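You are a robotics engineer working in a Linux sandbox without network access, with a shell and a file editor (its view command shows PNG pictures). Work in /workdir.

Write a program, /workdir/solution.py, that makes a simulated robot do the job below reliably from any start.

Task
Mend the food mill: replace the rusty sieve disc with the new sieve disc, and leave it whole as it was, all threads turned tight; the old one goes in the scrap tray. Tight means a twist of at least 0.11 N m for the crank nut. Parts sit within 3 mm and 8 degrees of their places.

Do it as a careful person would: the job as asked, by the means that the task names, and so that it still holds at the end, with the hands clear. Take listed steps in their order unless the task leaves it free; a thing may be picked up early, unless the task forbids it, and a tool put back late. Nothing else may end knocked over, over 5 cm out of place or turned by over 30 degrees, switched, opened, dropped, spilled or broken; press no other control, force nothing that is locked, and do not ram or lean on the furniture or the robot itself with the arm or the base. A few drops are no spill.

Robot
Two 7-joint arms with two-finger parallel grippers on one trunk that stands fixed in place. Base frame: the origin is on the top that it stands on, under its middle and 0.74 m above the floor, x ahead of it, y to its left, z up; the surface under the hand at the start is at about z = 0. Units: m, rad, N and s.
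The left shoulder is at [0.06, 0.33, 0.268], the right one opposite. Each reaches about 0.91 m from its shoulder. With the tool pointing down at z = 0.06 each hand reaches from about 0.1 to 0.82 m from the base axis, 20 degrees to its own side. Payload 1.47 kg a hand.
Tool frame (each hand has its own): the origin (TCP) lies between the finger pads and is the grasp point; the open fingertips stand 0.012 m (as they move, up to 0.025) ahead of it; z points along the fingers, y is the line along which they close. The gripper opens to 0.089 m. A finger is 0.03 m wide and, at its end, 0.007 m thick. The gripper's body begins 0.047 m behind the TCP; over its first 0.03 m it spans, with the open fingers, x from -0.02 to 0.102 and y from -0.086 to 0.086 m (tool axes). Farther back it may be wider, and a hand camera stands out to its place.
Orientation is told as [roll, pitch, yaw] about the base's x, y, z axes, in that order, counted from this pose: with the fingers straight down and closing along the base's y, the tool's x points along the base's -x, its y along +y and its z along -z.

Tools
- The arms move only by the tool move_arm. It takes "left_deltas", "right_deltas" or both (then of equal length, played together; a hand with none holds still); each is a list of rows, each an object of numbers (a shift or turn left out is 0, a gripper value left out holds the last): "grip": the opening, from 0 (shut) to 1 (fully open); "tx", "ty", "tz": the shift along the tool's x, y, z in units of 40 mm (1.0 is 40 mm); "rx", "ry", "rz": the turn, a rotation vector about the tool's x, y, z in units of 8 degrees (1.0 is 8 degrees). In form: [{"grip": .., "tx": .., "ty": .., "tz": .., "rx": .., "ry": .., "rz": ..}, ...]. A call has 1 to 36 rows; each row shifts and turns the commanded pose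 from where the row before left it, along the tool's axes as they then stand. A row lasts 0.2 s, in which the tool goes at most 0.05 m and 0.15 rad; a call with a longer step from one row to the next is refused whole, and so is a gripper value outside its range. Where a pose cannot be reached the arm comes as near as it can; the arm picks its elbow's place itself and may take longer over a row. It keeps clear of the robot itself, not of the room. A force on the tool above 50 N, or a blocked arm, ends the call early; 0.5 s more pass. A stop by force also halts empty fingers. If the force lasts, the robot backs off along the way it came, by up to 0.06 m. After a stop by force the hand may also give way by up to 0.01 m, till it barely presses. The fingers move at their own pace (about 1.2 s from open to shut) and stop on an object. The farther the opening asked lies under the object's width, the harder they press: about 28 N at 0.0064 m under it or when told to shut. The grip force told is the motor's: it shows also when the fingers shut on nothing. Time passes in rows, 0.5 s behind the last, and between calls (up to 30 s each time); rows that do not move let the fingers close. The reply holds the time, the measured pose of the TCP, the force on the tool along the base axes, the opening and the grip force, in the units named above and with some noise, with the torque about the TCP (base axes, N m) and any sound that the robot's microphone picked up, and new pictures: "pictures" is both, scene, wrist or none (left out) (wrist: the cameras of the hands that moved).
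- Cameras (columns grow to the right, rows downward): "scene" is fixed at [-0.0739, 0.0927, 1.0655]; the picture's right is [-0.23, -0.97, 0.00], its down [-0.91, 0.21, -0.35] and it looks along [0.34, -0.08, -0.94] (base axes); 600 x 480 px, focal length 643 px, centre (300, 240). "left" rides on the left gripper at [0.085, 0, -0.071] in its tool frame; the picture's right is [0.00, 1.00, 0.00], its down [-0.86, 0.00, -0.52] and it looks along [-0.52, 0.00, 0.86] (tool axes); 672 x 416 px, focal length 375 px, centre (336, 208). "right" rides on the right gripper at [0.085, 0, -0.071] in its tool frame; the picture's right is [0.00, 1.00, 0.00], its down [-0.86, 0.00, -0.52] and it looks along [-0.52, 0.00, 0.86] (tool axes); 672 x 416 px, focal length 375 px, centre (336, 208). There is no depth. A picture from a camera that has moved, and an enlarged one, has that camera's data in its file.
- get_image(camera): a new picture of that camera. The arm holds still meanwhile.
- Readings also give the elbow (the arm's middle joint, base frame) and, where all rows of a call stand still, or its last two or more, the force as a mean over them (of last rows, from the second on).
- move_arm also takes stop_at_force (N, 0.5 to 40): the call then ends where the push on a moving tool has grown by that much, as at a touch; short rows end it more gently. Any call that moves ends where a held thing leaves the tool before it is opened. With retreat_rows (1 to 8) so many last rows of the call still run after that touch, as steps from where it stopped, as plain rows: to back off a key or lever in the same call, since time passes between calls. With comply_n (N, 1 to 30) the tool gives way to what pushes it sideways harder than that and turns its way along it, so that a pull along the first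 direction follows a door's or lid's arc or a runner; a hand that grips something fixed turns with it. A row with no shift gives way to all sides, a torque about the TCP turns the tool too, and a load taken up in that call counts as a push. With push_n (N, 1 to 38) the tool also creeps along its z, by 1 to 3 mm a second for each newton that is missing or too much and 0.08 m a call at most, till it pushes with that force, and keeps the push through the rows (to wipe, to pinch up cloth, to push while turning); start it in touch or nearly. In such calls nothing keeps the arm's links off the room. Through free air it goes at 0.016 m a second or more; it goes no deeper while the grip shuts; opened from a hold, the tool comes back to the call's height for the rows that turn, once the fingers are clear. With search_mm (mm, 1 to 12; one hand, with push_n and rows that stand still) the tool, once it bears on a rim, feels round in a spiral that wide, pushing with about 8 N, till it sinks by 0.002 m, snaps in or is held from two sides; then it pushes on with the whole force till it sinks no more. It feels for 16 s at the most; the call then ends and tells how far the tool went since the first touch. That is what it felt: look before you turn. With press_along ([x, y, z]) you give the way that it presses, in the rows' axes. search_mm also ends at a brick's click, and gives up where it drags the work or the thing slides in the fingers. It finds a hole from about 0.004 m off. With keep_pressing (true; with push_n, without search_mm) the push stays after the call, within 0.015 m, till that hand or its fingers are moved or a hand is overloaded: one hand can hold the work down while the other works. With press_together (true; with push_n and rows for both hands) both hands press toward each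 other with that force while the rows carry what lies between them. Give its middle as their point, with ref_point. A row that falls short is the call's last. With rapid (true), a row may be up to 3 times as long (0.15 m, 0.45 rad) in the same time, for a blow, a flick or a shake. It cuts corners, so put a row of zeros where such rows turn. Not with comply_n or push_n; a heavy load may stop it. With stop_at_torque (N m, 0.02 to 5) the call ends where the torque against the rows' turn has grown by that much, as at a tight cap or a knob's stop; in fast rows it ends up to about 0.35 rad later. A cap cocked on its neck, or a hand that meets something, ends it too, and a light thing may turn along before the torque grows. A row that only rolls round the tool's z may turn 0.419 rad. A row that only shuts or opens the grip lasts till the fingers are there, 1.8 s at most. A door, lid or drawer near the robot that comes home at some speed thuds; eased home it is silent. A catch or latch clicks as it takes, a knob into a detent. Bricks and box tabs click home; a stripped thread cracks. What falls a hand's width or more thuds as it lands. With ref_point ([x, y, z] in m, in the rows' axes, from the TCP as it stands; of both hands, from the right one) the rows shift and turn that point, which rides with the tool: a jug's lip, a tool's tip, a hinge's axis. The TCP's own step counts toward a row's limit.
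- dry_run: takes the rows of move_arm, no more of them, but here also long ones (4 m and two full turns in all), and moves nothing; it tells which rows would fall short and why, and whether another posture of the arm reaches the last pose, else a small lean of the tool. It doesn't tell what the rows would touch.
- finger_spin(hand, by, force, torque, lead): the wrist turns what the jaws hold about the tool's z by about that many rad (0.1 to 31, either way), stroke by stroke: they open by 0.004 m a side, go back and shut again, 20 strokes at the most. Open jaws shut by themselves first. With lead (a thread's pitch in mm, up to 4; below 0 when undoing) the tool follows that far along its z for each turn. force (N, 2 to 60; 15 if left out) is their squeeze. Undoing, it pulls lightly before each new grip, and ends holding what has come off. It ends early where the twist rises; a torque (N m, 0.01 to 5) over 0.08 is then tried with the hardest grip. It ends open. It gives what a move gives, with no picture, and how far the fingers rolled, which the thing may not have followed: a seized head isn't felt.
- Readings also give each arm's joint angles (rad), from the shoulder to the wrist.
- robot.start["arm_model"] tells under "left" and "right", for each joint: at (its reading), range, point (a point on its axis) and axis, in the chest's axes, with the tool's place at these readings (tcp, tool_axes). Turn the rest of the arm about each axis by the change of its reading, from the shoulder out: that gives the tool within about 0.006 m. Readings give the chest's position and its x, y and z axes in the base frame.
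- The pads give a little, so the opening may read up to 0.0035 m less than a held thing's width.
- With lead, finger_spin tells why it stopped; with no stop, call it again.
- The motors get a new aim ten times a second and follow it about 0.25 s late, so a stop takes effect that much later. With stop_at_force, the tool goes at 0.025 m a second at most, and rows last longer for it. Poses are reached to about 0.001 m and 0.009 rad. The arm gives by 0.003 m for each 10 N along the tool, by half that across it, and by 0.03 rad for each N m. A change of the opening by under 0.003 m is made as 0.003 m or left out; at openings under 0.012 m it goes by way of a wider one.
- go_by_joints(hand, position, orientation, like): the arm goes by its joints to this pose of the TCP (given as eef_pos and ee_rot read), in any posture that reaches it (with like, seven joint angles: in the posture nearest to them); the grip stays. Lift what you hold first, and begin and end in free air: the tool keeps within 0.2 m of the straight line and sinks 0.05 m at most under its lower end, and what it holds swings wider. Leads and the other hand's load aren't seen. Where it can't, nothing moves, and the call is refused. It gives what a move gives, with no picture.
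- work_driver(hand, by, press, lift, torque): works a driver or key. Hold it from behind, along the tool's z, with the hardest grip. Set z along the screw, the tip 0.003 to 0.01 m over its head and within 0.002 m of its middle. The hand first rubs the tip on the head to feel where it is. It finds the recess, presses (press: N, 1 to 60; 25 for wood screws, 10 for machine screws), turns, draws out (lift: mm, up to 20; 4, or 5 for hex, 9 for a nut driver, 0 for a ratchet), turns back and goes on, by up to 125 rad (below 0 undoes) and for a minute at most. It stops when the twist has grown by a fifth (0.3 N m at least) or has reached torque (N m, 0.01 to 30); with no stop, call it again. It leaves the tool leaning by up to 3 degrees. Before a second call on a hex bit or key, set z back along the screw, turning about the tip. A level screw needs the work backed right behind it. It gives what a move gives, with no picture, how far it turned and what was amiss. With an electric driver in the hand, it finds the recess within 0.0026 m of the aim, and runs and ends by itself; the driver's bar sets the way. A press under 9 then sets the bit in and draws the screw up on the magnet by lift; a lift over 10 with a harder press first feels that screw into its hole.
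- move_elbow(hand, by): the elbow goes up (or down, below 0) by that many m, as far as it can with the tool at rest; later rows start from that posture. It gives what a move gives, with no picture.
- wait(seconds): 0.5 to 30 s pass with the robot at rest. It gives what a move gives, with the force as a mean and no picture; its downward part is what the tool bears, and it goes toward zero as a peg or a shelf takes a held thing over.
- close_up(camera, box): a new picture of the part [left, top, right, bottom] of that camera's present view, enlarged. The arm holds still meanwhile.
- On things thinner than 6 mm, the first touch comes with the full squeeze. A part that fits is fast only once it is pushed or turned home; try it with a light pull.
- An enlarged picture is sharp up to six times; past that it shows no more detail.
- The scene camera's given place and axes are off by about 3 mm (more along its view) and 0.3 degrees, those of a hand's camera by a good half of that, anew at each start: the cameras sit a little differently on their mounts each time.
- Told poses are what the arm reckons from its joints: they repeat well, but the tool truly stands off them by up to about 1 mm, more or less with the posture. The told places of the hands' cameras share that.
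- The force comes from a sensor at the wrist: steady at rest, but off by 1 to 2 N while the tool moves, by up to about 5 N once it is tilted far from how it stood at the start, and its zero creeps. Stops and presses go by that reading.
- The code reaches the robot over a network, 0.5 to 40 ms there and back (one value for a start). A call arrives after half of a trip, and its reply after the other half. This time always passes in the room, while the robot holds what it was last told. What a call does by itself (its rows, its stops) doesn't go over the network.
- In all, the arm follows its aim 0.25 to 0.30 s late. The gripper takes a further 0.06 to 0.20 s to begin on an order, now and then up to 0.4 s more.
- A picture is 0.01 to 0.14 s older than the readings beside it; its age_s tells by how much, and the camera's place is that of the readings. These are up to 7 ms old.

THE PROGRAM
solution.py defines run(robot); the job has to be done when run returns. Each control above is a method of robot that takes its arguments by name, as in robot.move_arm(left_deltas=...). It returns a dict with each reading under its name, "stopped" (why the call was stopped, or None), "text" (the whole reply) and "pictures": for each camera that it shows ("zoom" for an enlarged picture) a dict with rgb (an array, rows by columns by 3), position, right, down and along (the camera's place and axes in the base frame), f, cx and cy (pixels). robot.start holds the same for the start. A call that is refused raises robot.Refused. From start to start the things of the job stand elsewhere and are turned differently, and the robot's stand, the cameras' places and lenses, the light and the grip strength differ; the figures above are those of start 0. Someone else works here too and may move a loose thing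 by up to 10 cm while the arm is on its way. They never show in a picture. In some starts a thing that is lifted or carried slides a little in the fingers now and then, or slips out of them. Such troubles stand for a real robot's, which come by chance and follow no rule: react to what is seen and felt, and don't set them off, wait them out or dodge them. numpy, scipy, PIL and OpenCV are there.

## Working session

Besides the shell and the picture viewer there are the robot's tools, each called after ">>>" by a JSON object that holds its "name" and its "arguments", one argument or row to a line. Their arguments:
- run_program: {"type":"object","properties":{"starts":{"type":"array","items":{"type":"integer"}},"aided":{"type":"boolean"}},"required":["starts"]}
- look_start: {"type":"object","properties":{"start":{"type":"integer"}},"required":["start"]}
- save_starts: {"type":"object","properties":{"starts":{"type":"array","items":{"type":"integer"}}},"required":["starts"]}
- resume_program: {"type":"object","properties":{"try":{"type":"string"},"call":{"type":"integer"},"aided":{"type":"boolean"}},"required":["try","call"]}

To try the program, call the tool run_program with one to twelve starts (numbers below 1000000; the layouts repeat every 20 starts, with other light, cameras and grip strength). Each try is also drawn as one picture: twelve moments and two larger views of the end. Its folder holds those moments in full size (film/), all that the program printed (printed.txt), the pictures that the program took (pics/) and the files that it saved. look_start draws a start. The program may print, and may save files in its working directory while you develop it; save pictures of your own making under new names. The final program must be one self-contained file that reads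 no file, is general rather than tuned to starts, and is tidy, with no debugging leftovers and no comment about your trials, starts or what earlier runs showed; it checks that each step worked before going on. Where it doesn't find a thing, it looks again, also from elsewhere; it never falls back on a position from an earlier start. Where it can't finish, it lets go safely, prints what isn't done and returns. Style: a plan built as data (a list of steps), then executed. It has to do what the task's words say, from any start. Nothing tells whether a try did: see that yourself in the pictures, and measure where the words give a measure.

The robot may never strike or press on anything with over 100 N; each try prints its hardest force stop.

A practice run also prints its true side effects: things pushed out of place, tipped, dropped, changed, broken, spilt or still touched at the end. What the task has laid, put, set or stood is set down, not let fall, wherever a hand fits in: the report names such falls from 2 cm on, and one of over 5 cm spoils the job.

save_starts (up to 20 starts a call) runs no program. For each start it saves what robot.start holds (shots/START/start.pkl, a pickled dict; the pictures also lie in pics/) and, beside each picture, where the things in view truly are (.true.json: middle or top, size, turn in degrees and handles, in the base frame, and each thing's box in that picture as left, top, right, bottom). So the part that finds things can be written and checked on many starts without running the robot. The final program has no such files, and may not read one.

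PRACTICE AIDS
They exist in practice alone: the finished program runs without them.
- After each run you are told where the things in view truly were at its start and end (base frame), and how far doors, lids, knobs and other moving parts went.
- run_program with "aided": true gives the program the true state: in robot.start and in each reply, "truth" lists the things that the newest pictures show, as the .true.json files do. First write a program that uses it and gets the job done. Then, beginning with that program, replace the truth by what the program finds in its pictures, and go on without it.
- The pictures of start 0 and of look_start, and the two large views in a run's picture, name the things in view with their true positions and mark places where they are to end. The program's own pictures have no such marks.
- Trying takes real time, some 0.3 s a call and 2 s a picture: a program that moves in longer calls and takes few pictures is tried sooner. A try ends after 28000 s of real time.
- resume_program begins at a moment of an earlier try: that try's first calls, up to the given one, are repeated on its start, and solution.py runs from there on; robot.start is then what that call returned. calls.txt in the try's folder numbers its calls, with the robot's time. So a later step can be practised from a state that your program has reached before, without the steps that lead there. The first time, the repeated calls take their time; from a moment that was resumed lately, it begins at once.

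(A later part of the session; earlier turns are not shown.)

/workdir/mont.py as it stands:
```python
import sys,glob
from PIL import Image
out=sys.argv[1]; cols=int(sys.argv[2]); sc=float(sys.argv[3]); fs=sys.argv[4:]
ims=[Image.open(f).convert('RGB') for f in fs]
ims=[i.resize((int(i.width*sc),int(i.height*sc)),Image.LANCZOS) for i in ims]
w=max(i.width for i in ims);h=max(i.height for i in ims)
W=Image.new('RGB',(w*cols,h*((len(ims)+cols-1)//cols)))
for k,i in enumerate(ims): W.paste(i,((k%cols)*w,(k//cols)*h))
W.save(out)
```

```bash
cd /workdir; wc -l src/*.py; cat build.py; cat ends.sh
```

```text
   116 src/a_head.py
   103 src/b_shape.py
   236 src/c_things.py
   231 src/d_view.py
   322 src/e_find.py
   371 src/f_hand.py
    76 src/g_table.py
   258 src/h_scene.py
   261 src/i_handling.py
   243 src/j_job.py
    58 src/k_plan.py
  2275 total
import glob, sys, re
s=''.join(open(f).read() for f in sorted(glob.glob('/workdir/src/*.py')))
if 'final' in sys.argv: s=''.join(l for l in s.splitlines(True) if not l.rstrip().endswith('#D'))
else:
    s+=open('/workdir/devhooks.py').read()
    for f in sys.argv[1:]:
        s+= "\n_RESUME = %r\n" % open(f).read() if f.endswith('.txt') else open(f).read()
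compile(s,'solution.py','exec'); open('/workdir/solution.py','w').write(s); print(len(s.splitlines()),'lines')
#!/bin/bash
# ends.sh run : montage of the last picture of each try
python3 mont.py a.png 4 0.7 $(for d in runs/$1_start*; do ls $d/pics/*.png | sort -t/ -k4 -V | tail -1; done)
ls -d runs/$1_start* | tr '\n' ' '
```

```bash
cd /workdir; for d in runs/075_*; do echo -n "$d "; grep "snug" $d/log.txt | tail -1 | awk '{printf "%s ", $4}'; grep "rest twist" $d/log.txt | tail -1 | awk '{print $5}'; done; ./ends.sh 075; cat src/a_head.py src/b_shape.py src/c_things.py
```

```text
runs/075_start460 0.188 -0.002
runs/075_start461 0.184 0.004
runs/075_start462 0.172 0.002
runs/075_start463 0.172 0.002
runs/075_start464 0.194 0.004
runs/075_start465 0.174 0.004
runs/075_start466 0.166 0.006
runs/075_start467 0.18 0.0
runs/075_start468 0.172 0.002
runs/075_start469 0.178 -0.002
runs/075_start470 0.17 0.0
runs/075_start471 0.19 0.01
runs/075_start460 runs/075_start461 runs/075_start462 runs/075_start463 runs/075_start464 runs/075_start465 runs/075_start466 runs/075_start467 runs/075_start468 runs/075_start469 runs/075_start470 runs/075_start471 """Mends the food mill: takes it apart, swaps the sieve disc and builds it up again.

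Everything is found in the pictures of the hand cameras, by fitting edge models of the things.
Units are m, rad, N and s; places are in the robot's base frame. A hand's frame has its origin
at the TCP and the base's axes when the fingers point down: z runs from the fingers to the wrist,
y is the line along which they close, and the camera stands out towards -x.
"""
import copy
import re
from contextlib import suppress
from dataclasses import dataclass, field, replace
from functools import cache, cached_property
from itertools import chain

import cv2
import numpy as np
from scipy.spatial import ConvexHull
from scipy.spatial.transform import Rotation

UP = np.array([0.0, 0.0, 1.0])


class Trouble(Exception):
    """Something did not go as planned; the step may be tried again."""


# ---------------------------------------------------------------- geometry

def wrap(angle, period=2 * np.pi):
    return (angle + period / 2) % period - period / 2


def heading(angle):
    return np.array([np.cos(angle), np.sin(angle), 0.0])


def turned(vector):
    return Rotation.from_rotvec(vector).as_matrix()


def at_height(point, z):
    return np.array([point[0], point[1], z])


def apart(a, b):
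    """Distance of two places as seen from above."""
    return float(np.hypot(a[0] - b[0], a[1] - b[1]))


def ring(radius, z, count, x=0.0):
    angles = (np.arange(count) + 0.5) * 2 * np.pi / count
    return np.c_[x + radius * np.cos(angles), radius * np.sin(angles), np.full(count, z)]


def lattice(low, high, step):
    """Points that fill a box, at most step apart."""
    axes = [np.linspace(a, b, int(np.ceil(abs(b - a) / step)) + 1) for a, b in zip(low, high)]
    return np.stack(np.meshgrid(*axes), -1).reshape(-1, 3)


def spread_out(points, count):
    """The indices of so many of the points, each as far as can be from those before it."""
    chosen, gaps = [], np.full(len(points), np.inf)
    for _ in range(count):
        chosen.append(gaps.argmax())
        gaps = np.minimum(gaps, np.linalg.norm(points - points[chosen[-1]], axis=1))
    return chosen


@dataclass
class Pose:
    p: np.ndarray = field(default_factory=lambda: np.zeros(3))
    R: np.ndarray = field(default_factory=lambda: np.eye(3))

    @staticmethod
    def at(point, yaw=0.0, pitch=0.0):
        return Pose(np.array(point, float), turned(yaw * UP) @ turned([0, pitch, 0]))

    def __matmul__(self, other):
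        return Pose(self.p + self.R @ other.p, self.R @ other.R)

    def inverse(self):
        return Pose(-self.R.T @ self.p, self.R.T)

    def apply(self, points):
        return np.asarray(points) @ self.R.T + self.p

    def raised(self, by):
        return Pose(self.p + by * UP, self.R)

    def backed(self, by):
        """Shifted along its own z."""
        return Pose(self.p + by * self.R[:, 2], self.R)

    def nudged(self, step, pivot):
        """Shifted by step[:3] and turned by step[3:] (outer axes) about a point of its own."""
        R = turned(step[3:]) @ self.R
        return Pose(self.apply(pivot) + step[:3] - R @ pivot, R)

    def angle_to(self, other):
        return float(np.arccos(np.clip((np.trace(self.R.T @ other.R) - 1) / 2, -1, 1)))

    @property
    def yaw(self):
        return float(np.arctan2(self.R[1, 0] - self.R[0, 1], self.R[0, 0] + self.R[1, 1]))

    @property
    def lean(self):
        """The turn that is left without the yaw, as a rotation vector."""
        return Rotation.from_matrix(turned(-self.yaw * UP) @ self.R).as_rotvec()

    @property
    def tilt(self):
        return float(np.arccos(np.clip(self.R[2, 2], -1, 1)))


# ---------------------------------------------------------------- shapes

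class Shape:
    """The edges of a thing, in its own frame, and the solids that may hide edges."""

    def __init__(self, middle=(0, 0, 0)):
        self.middle = np.array(middle, float)
        self.points, self.tangents = np.zeros((0, 3)), np.zeros((0, 3))
        self.tubes, self.solids = [], []
        self.twins = []     # the turns after which only its finer edges look different

    @cached_property
    def underside(self):
        """The further edges that show from below."""
        return Shape()

    def edge(self, points, tangents):
        self.points = np.vstack([self.points, points])
        self.tangents = np.vstack([self.tangents, tangents])

    def circle(self, radius, z, count, x=0.0):
        self.edge(ring(radius, z, count, x), np.cross(UP, ring(1.0, 0.0, count)))

    def line(self, a, b, count):
        a, b = np.array(a, float), np.array(b, float)
        self.edge(a + np.linspace(0.12, 0.88, count)[:, None] * (b - a),
                  np.tile((b - a) / np.linalg.norm(b - a), (count, 1)))

    def square(self, half, z, count):
        corners = ring(half * np.sqrt(2), z, 4)
        for k in range(4):
            self.line(corners[k - 1], corners[k], count)

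    def tube(self, radius, a, b, count):
        """A round rod from a to b, of which the outline is seen."""
        self.tubes.append((radius, np.array(a, float), np.array(b, float), count))

    def cylinder(self, radius, z0, z1, x=0.0):
        self.solids.append(lambda p: (np.hypot(p[..., 0] - x, p[..., 1]) < radius) & (p[..., 2] > z0) & (p[..., 2] < z1))

    def box(self, low, high, frame=Pose()):
        def inside(p):
            p = frame.inverse().apply(p)
            return np.all((p > low) & (p < high), axis=-1)
        self.solids.append(inside)

    def outline(self, pose, eye):
        """Edge points and their tangents in the thing's own frame, as seen from eye."""
        eye = pose.inverse().apply(eye)
        sides = [self, self.underside] if eye[2] < 0 else [self]
        points, tangents = [side.points for side in sides], [side.tangents for side in sides]
        for radius, a, b, count in self.tubes:
            axis = (b - a) / np.linalg.norm(b - a)
            out = (eye - a) - axis * ((eye - a) @ axis)
            distance = np.linalg.norm(out)
            if distance < 2 * radius:
                continue
            out, c = out / distance, radius / distance
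            for side in (-1, 1):
                offset = radius * (c * out + side * np.sqrt(1 - c * c) * np.cross(axis, out))
                points.append(a + offset + np.linspace(0.08, 0.92, count)[:, None] * (b - a))
                tangents.append(np.tile(axis, (count, 1)))
        return np.vstack(points), np.vstack(tangents)

    def hides(self, pose, points, eye):
        """Which of the points this thing, standing at pose, hides from the eye."""
        back = pose.inverse()
        points, eye = back.apply(points), back.apply(eye)
        rays = eye - points
        rays /= np.linalg.norm(rays, axis=1, keepdims=True)
        steps = np.r_[np.arange(0.0012, 0.02, 0.0008), np.arange(0.02, 0.17, 0.0025)]
        probes = points[:, None] + steps[None, :, None] * rays[:, None]
        hidden = np.zeros(len(points), bool)
        for inside in self.solids:
            hidden |= inside(probes).any(axis=1)
        return hidden

    @cached_property
    def filling(self):
        """Points inside the thing, 3 mm apart and in no order."""
        edges = np.vstack([self.points, self.underside.points])
        grid = lattice(edges.min(axis=0) - 0.003, edges.max(axis=0) + 0.003, 0.0015)
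        grid = grid[np.any([inside(grid) for inside in self.solids], axis=0)]
        return np.random.default_rng(0).permutation(grid[np.unique(np.floor(grid / 0.003), axis=0, return_index=True)[1]])

    @cached_property
    def cloud(self):
        return np.vstack([self.points, self.underside.points, self.filling])

    @cached_property
    def aspects(self):
        """Directions all round, each with 48 of the edge points (from the middle) and tangents that show from there."""
        heights, angles = np.linspace(-0.995, 0.995, 160), 2.4 * np.arange(160)
        directions = np.c_[np.sqrt(1 - heights ** 2)[:, None] * np.c_[np.cos(angles), np.sin(angles)], heights]
        edges = []
        for eye in self.middle + 0.3 * directions:
            points, tangents = self.outline(Pose(), eye)
            shown = np.flatnonzero(~self.hides(Pose(), points, eye))
            shown = shown[spread_out(np.cross(points[shown], (eye - self.middle)), 48)]
            edges.append(np.vstack([points[shown] - self.middle, tangents[shown]]))
        return directions.astype(np.float32), np.array(edges, np.float32)


# ---------------------------------------------------------------- the things of the job
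# Each has its origin on its axis, level with its underside. The mill's handle points along its -x.

RIM_Z, RIM_RADIUS, POST_TOP, PITCH = 0.0922, 0.0919, 0.119, 0.00125
MILL_FEET = [0.099 * heading(angle) + 0.008 * UP for angle in np.radians([90, 210, 330])]
HANDLE_BOX = (-0.207, -0.012, 0.07), (-0.095, 0.012, 0.093)
BLADES = [Pose.at((0, 0, 0.0128), k * 2 * np.pi / 3) @ Pose(R=turned([0.748, 0, 0])) for k in range(3)]
TRAY_FLOOR = 0.004
ROBOT_FEET = [(0.06, 0.33), (0.06, -0.33), (0.0, 0.0)]
PADS = np.array([0, 0, -0.019])     # where the pads meet a part, in the hand's frame


def wall_radius(z):
    return np.interp(z, (0.032, RIM_Z), (0.061, 0.0877))


def in_bowl(points, margin):
    """Which of the points, counted from the foot of the mill's axis, lie in or over its bowl."""
    return (points[..., 2] > 0.03) & (np.hypot(points[..., 0], points[..., 1]) < wall_radius(points[..., 2]) + margin)


def rim_shape():
    shape = Shape((0, 0, RIM_Z))
    shape.solids.append(lambda p: (np.abs(np.hypot(p[..., 0], p[..., 1]) - wall_radius(p[..., 2]) - 0.002) < 0.002)
                        & (np.abs(p[..., 2] - 0.06) < 0.031))
    shape.circle(RIM_RADIUS, RIM_Z, 110)
    shape.circle(0.0867, RIM_Z, 110)
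    shape.cylinder(0.004, 0.03, POST_TOP)
    return shape


def handle_shape():
    shape = Shape((0, 0, RIM_Z))
    shape.tube(0.011, (-0.115, 0, 0.0815), (-0.198, 0, 0.0815), 16)
    for y in (-0.01, 0.01):
        shape.line((-0.093, y, 0.0833), (-0.111, y, 0.0833), 4)
    return shape


def mill_cloud():
    """Points all over the empty mill."""
    bowl = [ring(radius, np.interp(radius, (0.061, 0.0877), (0.032, RIM_Z)), 300) for radius in np.arange(0.054, 0.092, 0.0015)]
    feet = [foot + lattice((-0.008, -0.008, 0), (0.008, 0.008, 0), 0.002) for foot in MILL_FEET]
    legs = [np.linspace(foot, at_height(0.65 * foot, 0.04), 20) + offset for foot in MILL_FEET for offset in ring(0.002, 0.0, 6)]
    bar = lattice((-0.054, -0.006, 0.032), (0.054, 0.006, 0.032), 0.002)
    post = lattice((-0.005, -0.005, 0.032), (0.005, 0.005, POST_TOP), 0.002)
    return np.vstack([*bowl, *feet, *legs, bar, post, lattice(*HANDLE_BOX, 0.003)])


def tray_shape():
    shape = Shape((0, 0, 0.02))
    shape.square(0.0798, 0.02, 24)
    shape.square(0.0772, 0.02, 16)
    shape.underside.square(0.0798, 0.0, 4)
    shape.box((-0.078, -0.078, 0.0), (0.078, 0.078, TRAY_FLOOR))
    return shape


def disc_shape():
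    shape = Shape((0, 0, 0.008))
    shape.circle(0.059, 0.0034, 90)
    shape.circle(0.0109, 0.0036, 16)
    shape.circle(0.0109, 0.02, 24)
    shape.circle(0.0044, 0.02, 12)
    shape.tube(0.0109, (0, 0, 0.0036), (0, 0, 0.02), 4)
    shape.underside.circle(0.059, 0.0, 90)
    shape.underside.circle(0.0045, 0.0, 12)
    shape.cylinder(0.0585, 0.0003, 0.0031)
    shape.cylinder(0.0106, 0.0003, 0.0197)
    return shape


def paddle_shape():
    shape = Shape((0, 0, 0.03))
    shape.circle(0.015, 0.0171, 20)
    shape.circle(0.015, 0.0256, 30)
    shape.tube(0.015, (0, 0, 0.0171), (0, 0, 0.0256), 3)
    shape.tube(0.01095, (0, 0, 0.0256), (0, 0, 0.0577), 10)
    shape.circle(0.01095, 0.0577, 24)
    shape.square(0.0073, 0.0577, 5)
    shape.square(0.0073, 0.0681, 9)
    shape.circle(0.00443, 0.0681, 12)
    for corner in ring(0.0073 * np.sqrt(2), 0.0577, 4):
        shape.line(corner, at_height(corner, 0.0681), 3)
    shape.cylinder(0.0146, 0.0171, 0.0253)
    shape.cylinder(0.0106, 0.025, 0.0574)
    shape.box((-0.007, -0.007, 0.057), (0.007, 0.007, 0.0678))
    for blade in BLADES:
        corners = blade.apply([(0.0143, -0.0074, 0), (0.0513, -0.0175, 0), (0.0513, 0.0159, 0), (0.0143, 0.0153, 0)])
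        for a, b, count in zip(corners, corners[1:], (12, 9, 12)):
            shape.line(a, b, count)
        shape.box((0.0143, -0.007, -0.0006), (0.05, 0.014, 0.0006), blade)
    shape.twins = [Pose.at((0, 0, 0), way * 2 * np.pi / 3) for way in (-1, 1)]
    return shape


def crank_shape():
    shape = Shape((0.03, 0, 0.01))
    shape.circle(0.0163, 0.0014, 30)
    shape.circle(0.0164, 0.014, 44)
    shape.tube(0.0164, (0, 0, 0.0014), (0, 0, 0.014), 4)
    shape.square(0.008, 0.014, 8)
    shape.underside.square(0.008, 0.0, 8)
    for y in (-0.008, 0.008):
        shape.line((0.012, y, 0.004), (0.068, y, 0.004), 14)
        shape.underside.line((0.012, y, 0.0), (0.073, y, 0.0), 14)
    shape.underside.line((0.0735, -0.008, 0.0), (0.0735, 0.008, 0.0), 5)
    shape.tube(0.0128, (0.066, 0, 0.02), (0.066, 0, 0.03), 4)
    shape.circle(0.0114, 0.0327, 14, x=0.066)
    shape.cylinder(0.0159, 0.0017, 0.0137)
    shape.cylinder(0.0118, 0.016, 0.0305, x=0.066)
    shape.cylinder(0.0065, 0.0003, 0.017, x=0.066)
    shape.box((0, -0.0077, 0.0003), (0.073, 0.0077, 0.0037))
    return shape


def nut_shape():
    shape = Shape((0, 0, 0.0085))
    shape.circle(0.0143, 0.017, 40)
    shape.circle(0.0143, 0.0036, 24)
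    shape.circle(0.0043, 0.016, 10)
    shape.circle(0.0053, 0.017, 10)
    shape.tube(0.0146, (0, 0, 0.0036), (0, 0, 0.017), 5)
    shape.circle(0.012, 0.0, 24)
    shape.tube(0.012, (0, 0, 0.0), (0, 0, 0.0036), 2)
    shape.underside.circle(0.0043, 0.0, 12)
    shape.cylinder(0.0135, 0.004, 0.0157)
    shape.cylinder(0.0115, 0.0004, 0.004)
    return shape


@dataclass
class Hold:
    """A way to hold a part."""
    pose: Pose              # the part's, in the hand's frame
    width: float            # between the fingers
    cost: float
    spread: float = 0.018   # how much wider they are opened
    slant: float = 0.0      # by how much the part is out of line until they shut

    @property
    def opening(self):
        return self.width + self.spread

    def grasp(self, pose):
        """The hand's pose for taking the part that has this pose."""
        return pose @ (Pose(PADS) @ Pose(R=turned([self.slant, 0, 0])) @ Pose(-PADS) @ self.pose if self.slant else self.pose).inverse()


def grips_round(centre, width, count=42):
    """Grips, as (centre, line of closing, width), from all sides across an upright cylinder."""
    return [(np.array(centre), heading(angle), width) for angle in np.linspace(0.5 * np.pi, 2.5 * np.pi, count, endpoint=False)]


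def grips_on_faces(centres, width, frame=Pose()):
    return [(frame.apply(centre), side * frame.R[:, 2], width) for centre in centres for side in (-1, 1)]


def holds_by(grips, swings, shifts, cost=0.0):
    """The holds that come of swinging a part about the line of closing and shifting it between the pads."""
    holds, easiest_up = [], turned([0, -0.28, 0]) @ UP      # the hand can lean farther with its camera upward
    for centre, closing, width in grips:
        back = heading(0) if abs(closing[2]) == 1 else (UP - closing[2] * closing) / np.sqrt(1 - closing[2] ** 2)
        for swing in swings:
            R = turned([0, swing, 0]) @ np.array([np.cross(closing, back), closing, back])
            beyond_righting = max(0.0, np.arccos(np.clip(R[:, 2] @ easiest_up, -1, 1)) - 0.8)
            holds += [Hold(Pose(PADS + shift - R @ centre, R), width,
                           cost + 0.5 * Pose(R=R).tilt + 1.5 * beyond_righting + 15 * np.linalg.norm(shift)) for shift in shifts]
    return holds


def rim_pinches():
    """Holds for a disc that stands on its hub, where the hand cannot come in level."""
    holds = holds_by(grips_on_faces(ring(0.048, 0.0018, 24), 0.003), np.radians(np.arange(7.5, 360, 15)), [-0.003 * UP], 1.0)
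    return [replace(hold, slant=slant, cost=hold.cost + 3 * abs(slant) - 2)
            for hold in holds if hold.pose.p[2] < -0.0695 for slant in (-0.92, -0.84, -0.76, 0.76, 0.84, 0.92)]


@dataclass(eq=False)
class Thing:
    name: str
    shape: Shape
    radius: float           # round the shape's middle
    fill: float             # the share of that circle that it covers
    colour: str
    patch: np.ndarray       # points on it that have that colour
    least: float            # the quality from which on a fit counts
    period: float = 0.0     # the turn after which it looks the same; 0 if it is round
    grips: list = ()        # those that it is fitted with
    other_grips: list = ()
    other_holds: list = ()
    seat_z: float = 0.0     # its underside's height in the mill
    entry_z: float = POST_TOP   # that height where it begins to slide on
    play: float = 0.0012    # how far it may be off there
    least_fallen: float = 0.28  # like least, for the evidence of how it has fallen
    overturned: Pose = field(default_factory=Pose)      # its pose upside down, where that looks much the same from above

    @cached_property
    def true_holds(self):
        return holds_by(self.grips, (0, -0.17, 0.17), [np.zeros(3)])

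    @cached_property
    def all_holds(self):
        swings = np.radians(np.arange(0, 360, 12))
        shifts = [np.array([x, 0, z]) for x in (0, -0.008, 0.008) + (-0.013, 0.013) * (self.radius < 0.052) for z in (0, -0.003, 0.006)]
        grips = self.grips[::2] if len(self.grips) > 2 else self.grips
        return [*holds_by(grips, swings, shifts), *holds_by(self.other_grips, swings, shifts, 0.3), *self.other_holds]

    def is_held_true(self, pose):
        """Whether it can be fitted with this pose in the hand's frame."""
        return pose.tilt < 0.3 and bool(np.all(np.abs(pose.apply(self.grips[0][0]) - PADS) < (0.012, 0.004, 0.012)))


OVERTURNED = Pose(R=turned([np.pi, 0, 0]))
RIM, HANDLE, MILL_CLOUD = rim_shape(), handle_shape(), mill_cloud()
TRAY = Thing('scrap tray', tray_shape(), 0.11, 0.65, 'yellow', tray_shape().points[::2] * [0.99, 0.99, 1], 0.5, np.pi / 2)
OLD_DISC, NEW_DISC = (Thing(name, disc_shape(), 0.06, 0.9, colour, ring(0.045, 0.0035, 40), least, 0.0,
                            grips_round((0, 0, 0.013), 0.0215), grips_on_faces(ring(0.048, 0.0018, 24), 0.003), rim_pinches(),
                            seat_z=0.032, least_fallen=least - 0.06, overturned=OVERTURNED)
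                      for name, colour, least in (('rusty sieve disc', 'rust', 0.38), ('new sieve disc', 'grey', 0.5)))
PADDLE = Thing('paddle', paddle_shape(), 0.055, 0.25, 'any', ring(0.006, 0.068, 8), 0.42, 2 * np.pi,
               grips_round((0, 0, 0.045), 0.0218), [grip for blade in BLADES for grip in grips_on_faces([(0.04, 0, 0)], 0.002, blade)],
               seat_z=0.036, entry_z=POST_TOP - 0.018)
CRANK = Thing('crank', crank_shape(), 0.05, 0.25, 'red', ring(0.005, 0.03, 8, x=0.066), 0.52, 2 * np.pi,
              grips_round((0, 0, 0.009), 0.0329, 2),
              grips_round((0, 0, 0.009), 0.0329, 18) + grips_round((0.066, 0, 0.025), 0.0252, 18)
              + grips_round((0.035, 0, 0.002), 0.016, 2) + grips_round((0.045, 0, 0.002), 0.016, 2)
              + grips_on_faces([(0, 0, 0.007)], 0.014) + grips_on_faces([(0.035, 0, 0.002)], 0.004),
              seat_z=0.094, entry_z=0.104, play=0.0006, overturned=Pose.at(0.018 * UP, pitch=-0.26) @ OVERTURNED)
CRANK_HUB = replace(CRANK, colour='any', patch=ring(0.012, 0.007, 8))       # for finding it where its knob is hidden
NUT = Thing('crank nut', nut_shape(), 0.017, 0.8, 'black', ring(0.01, 0.017, 12), 0.4, 0.0,
            grips_round((0, 0, 0.0085), 0.0287), grips_on_faces([(0, 0, 0.0085)], 0.017),
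            seat_z=0.1087, least_fallen=0.14, overturned=OVERTURNED.raised(0.017))
STACK = (NEW_DISC, PADDLE, CRANK, NUT)
```

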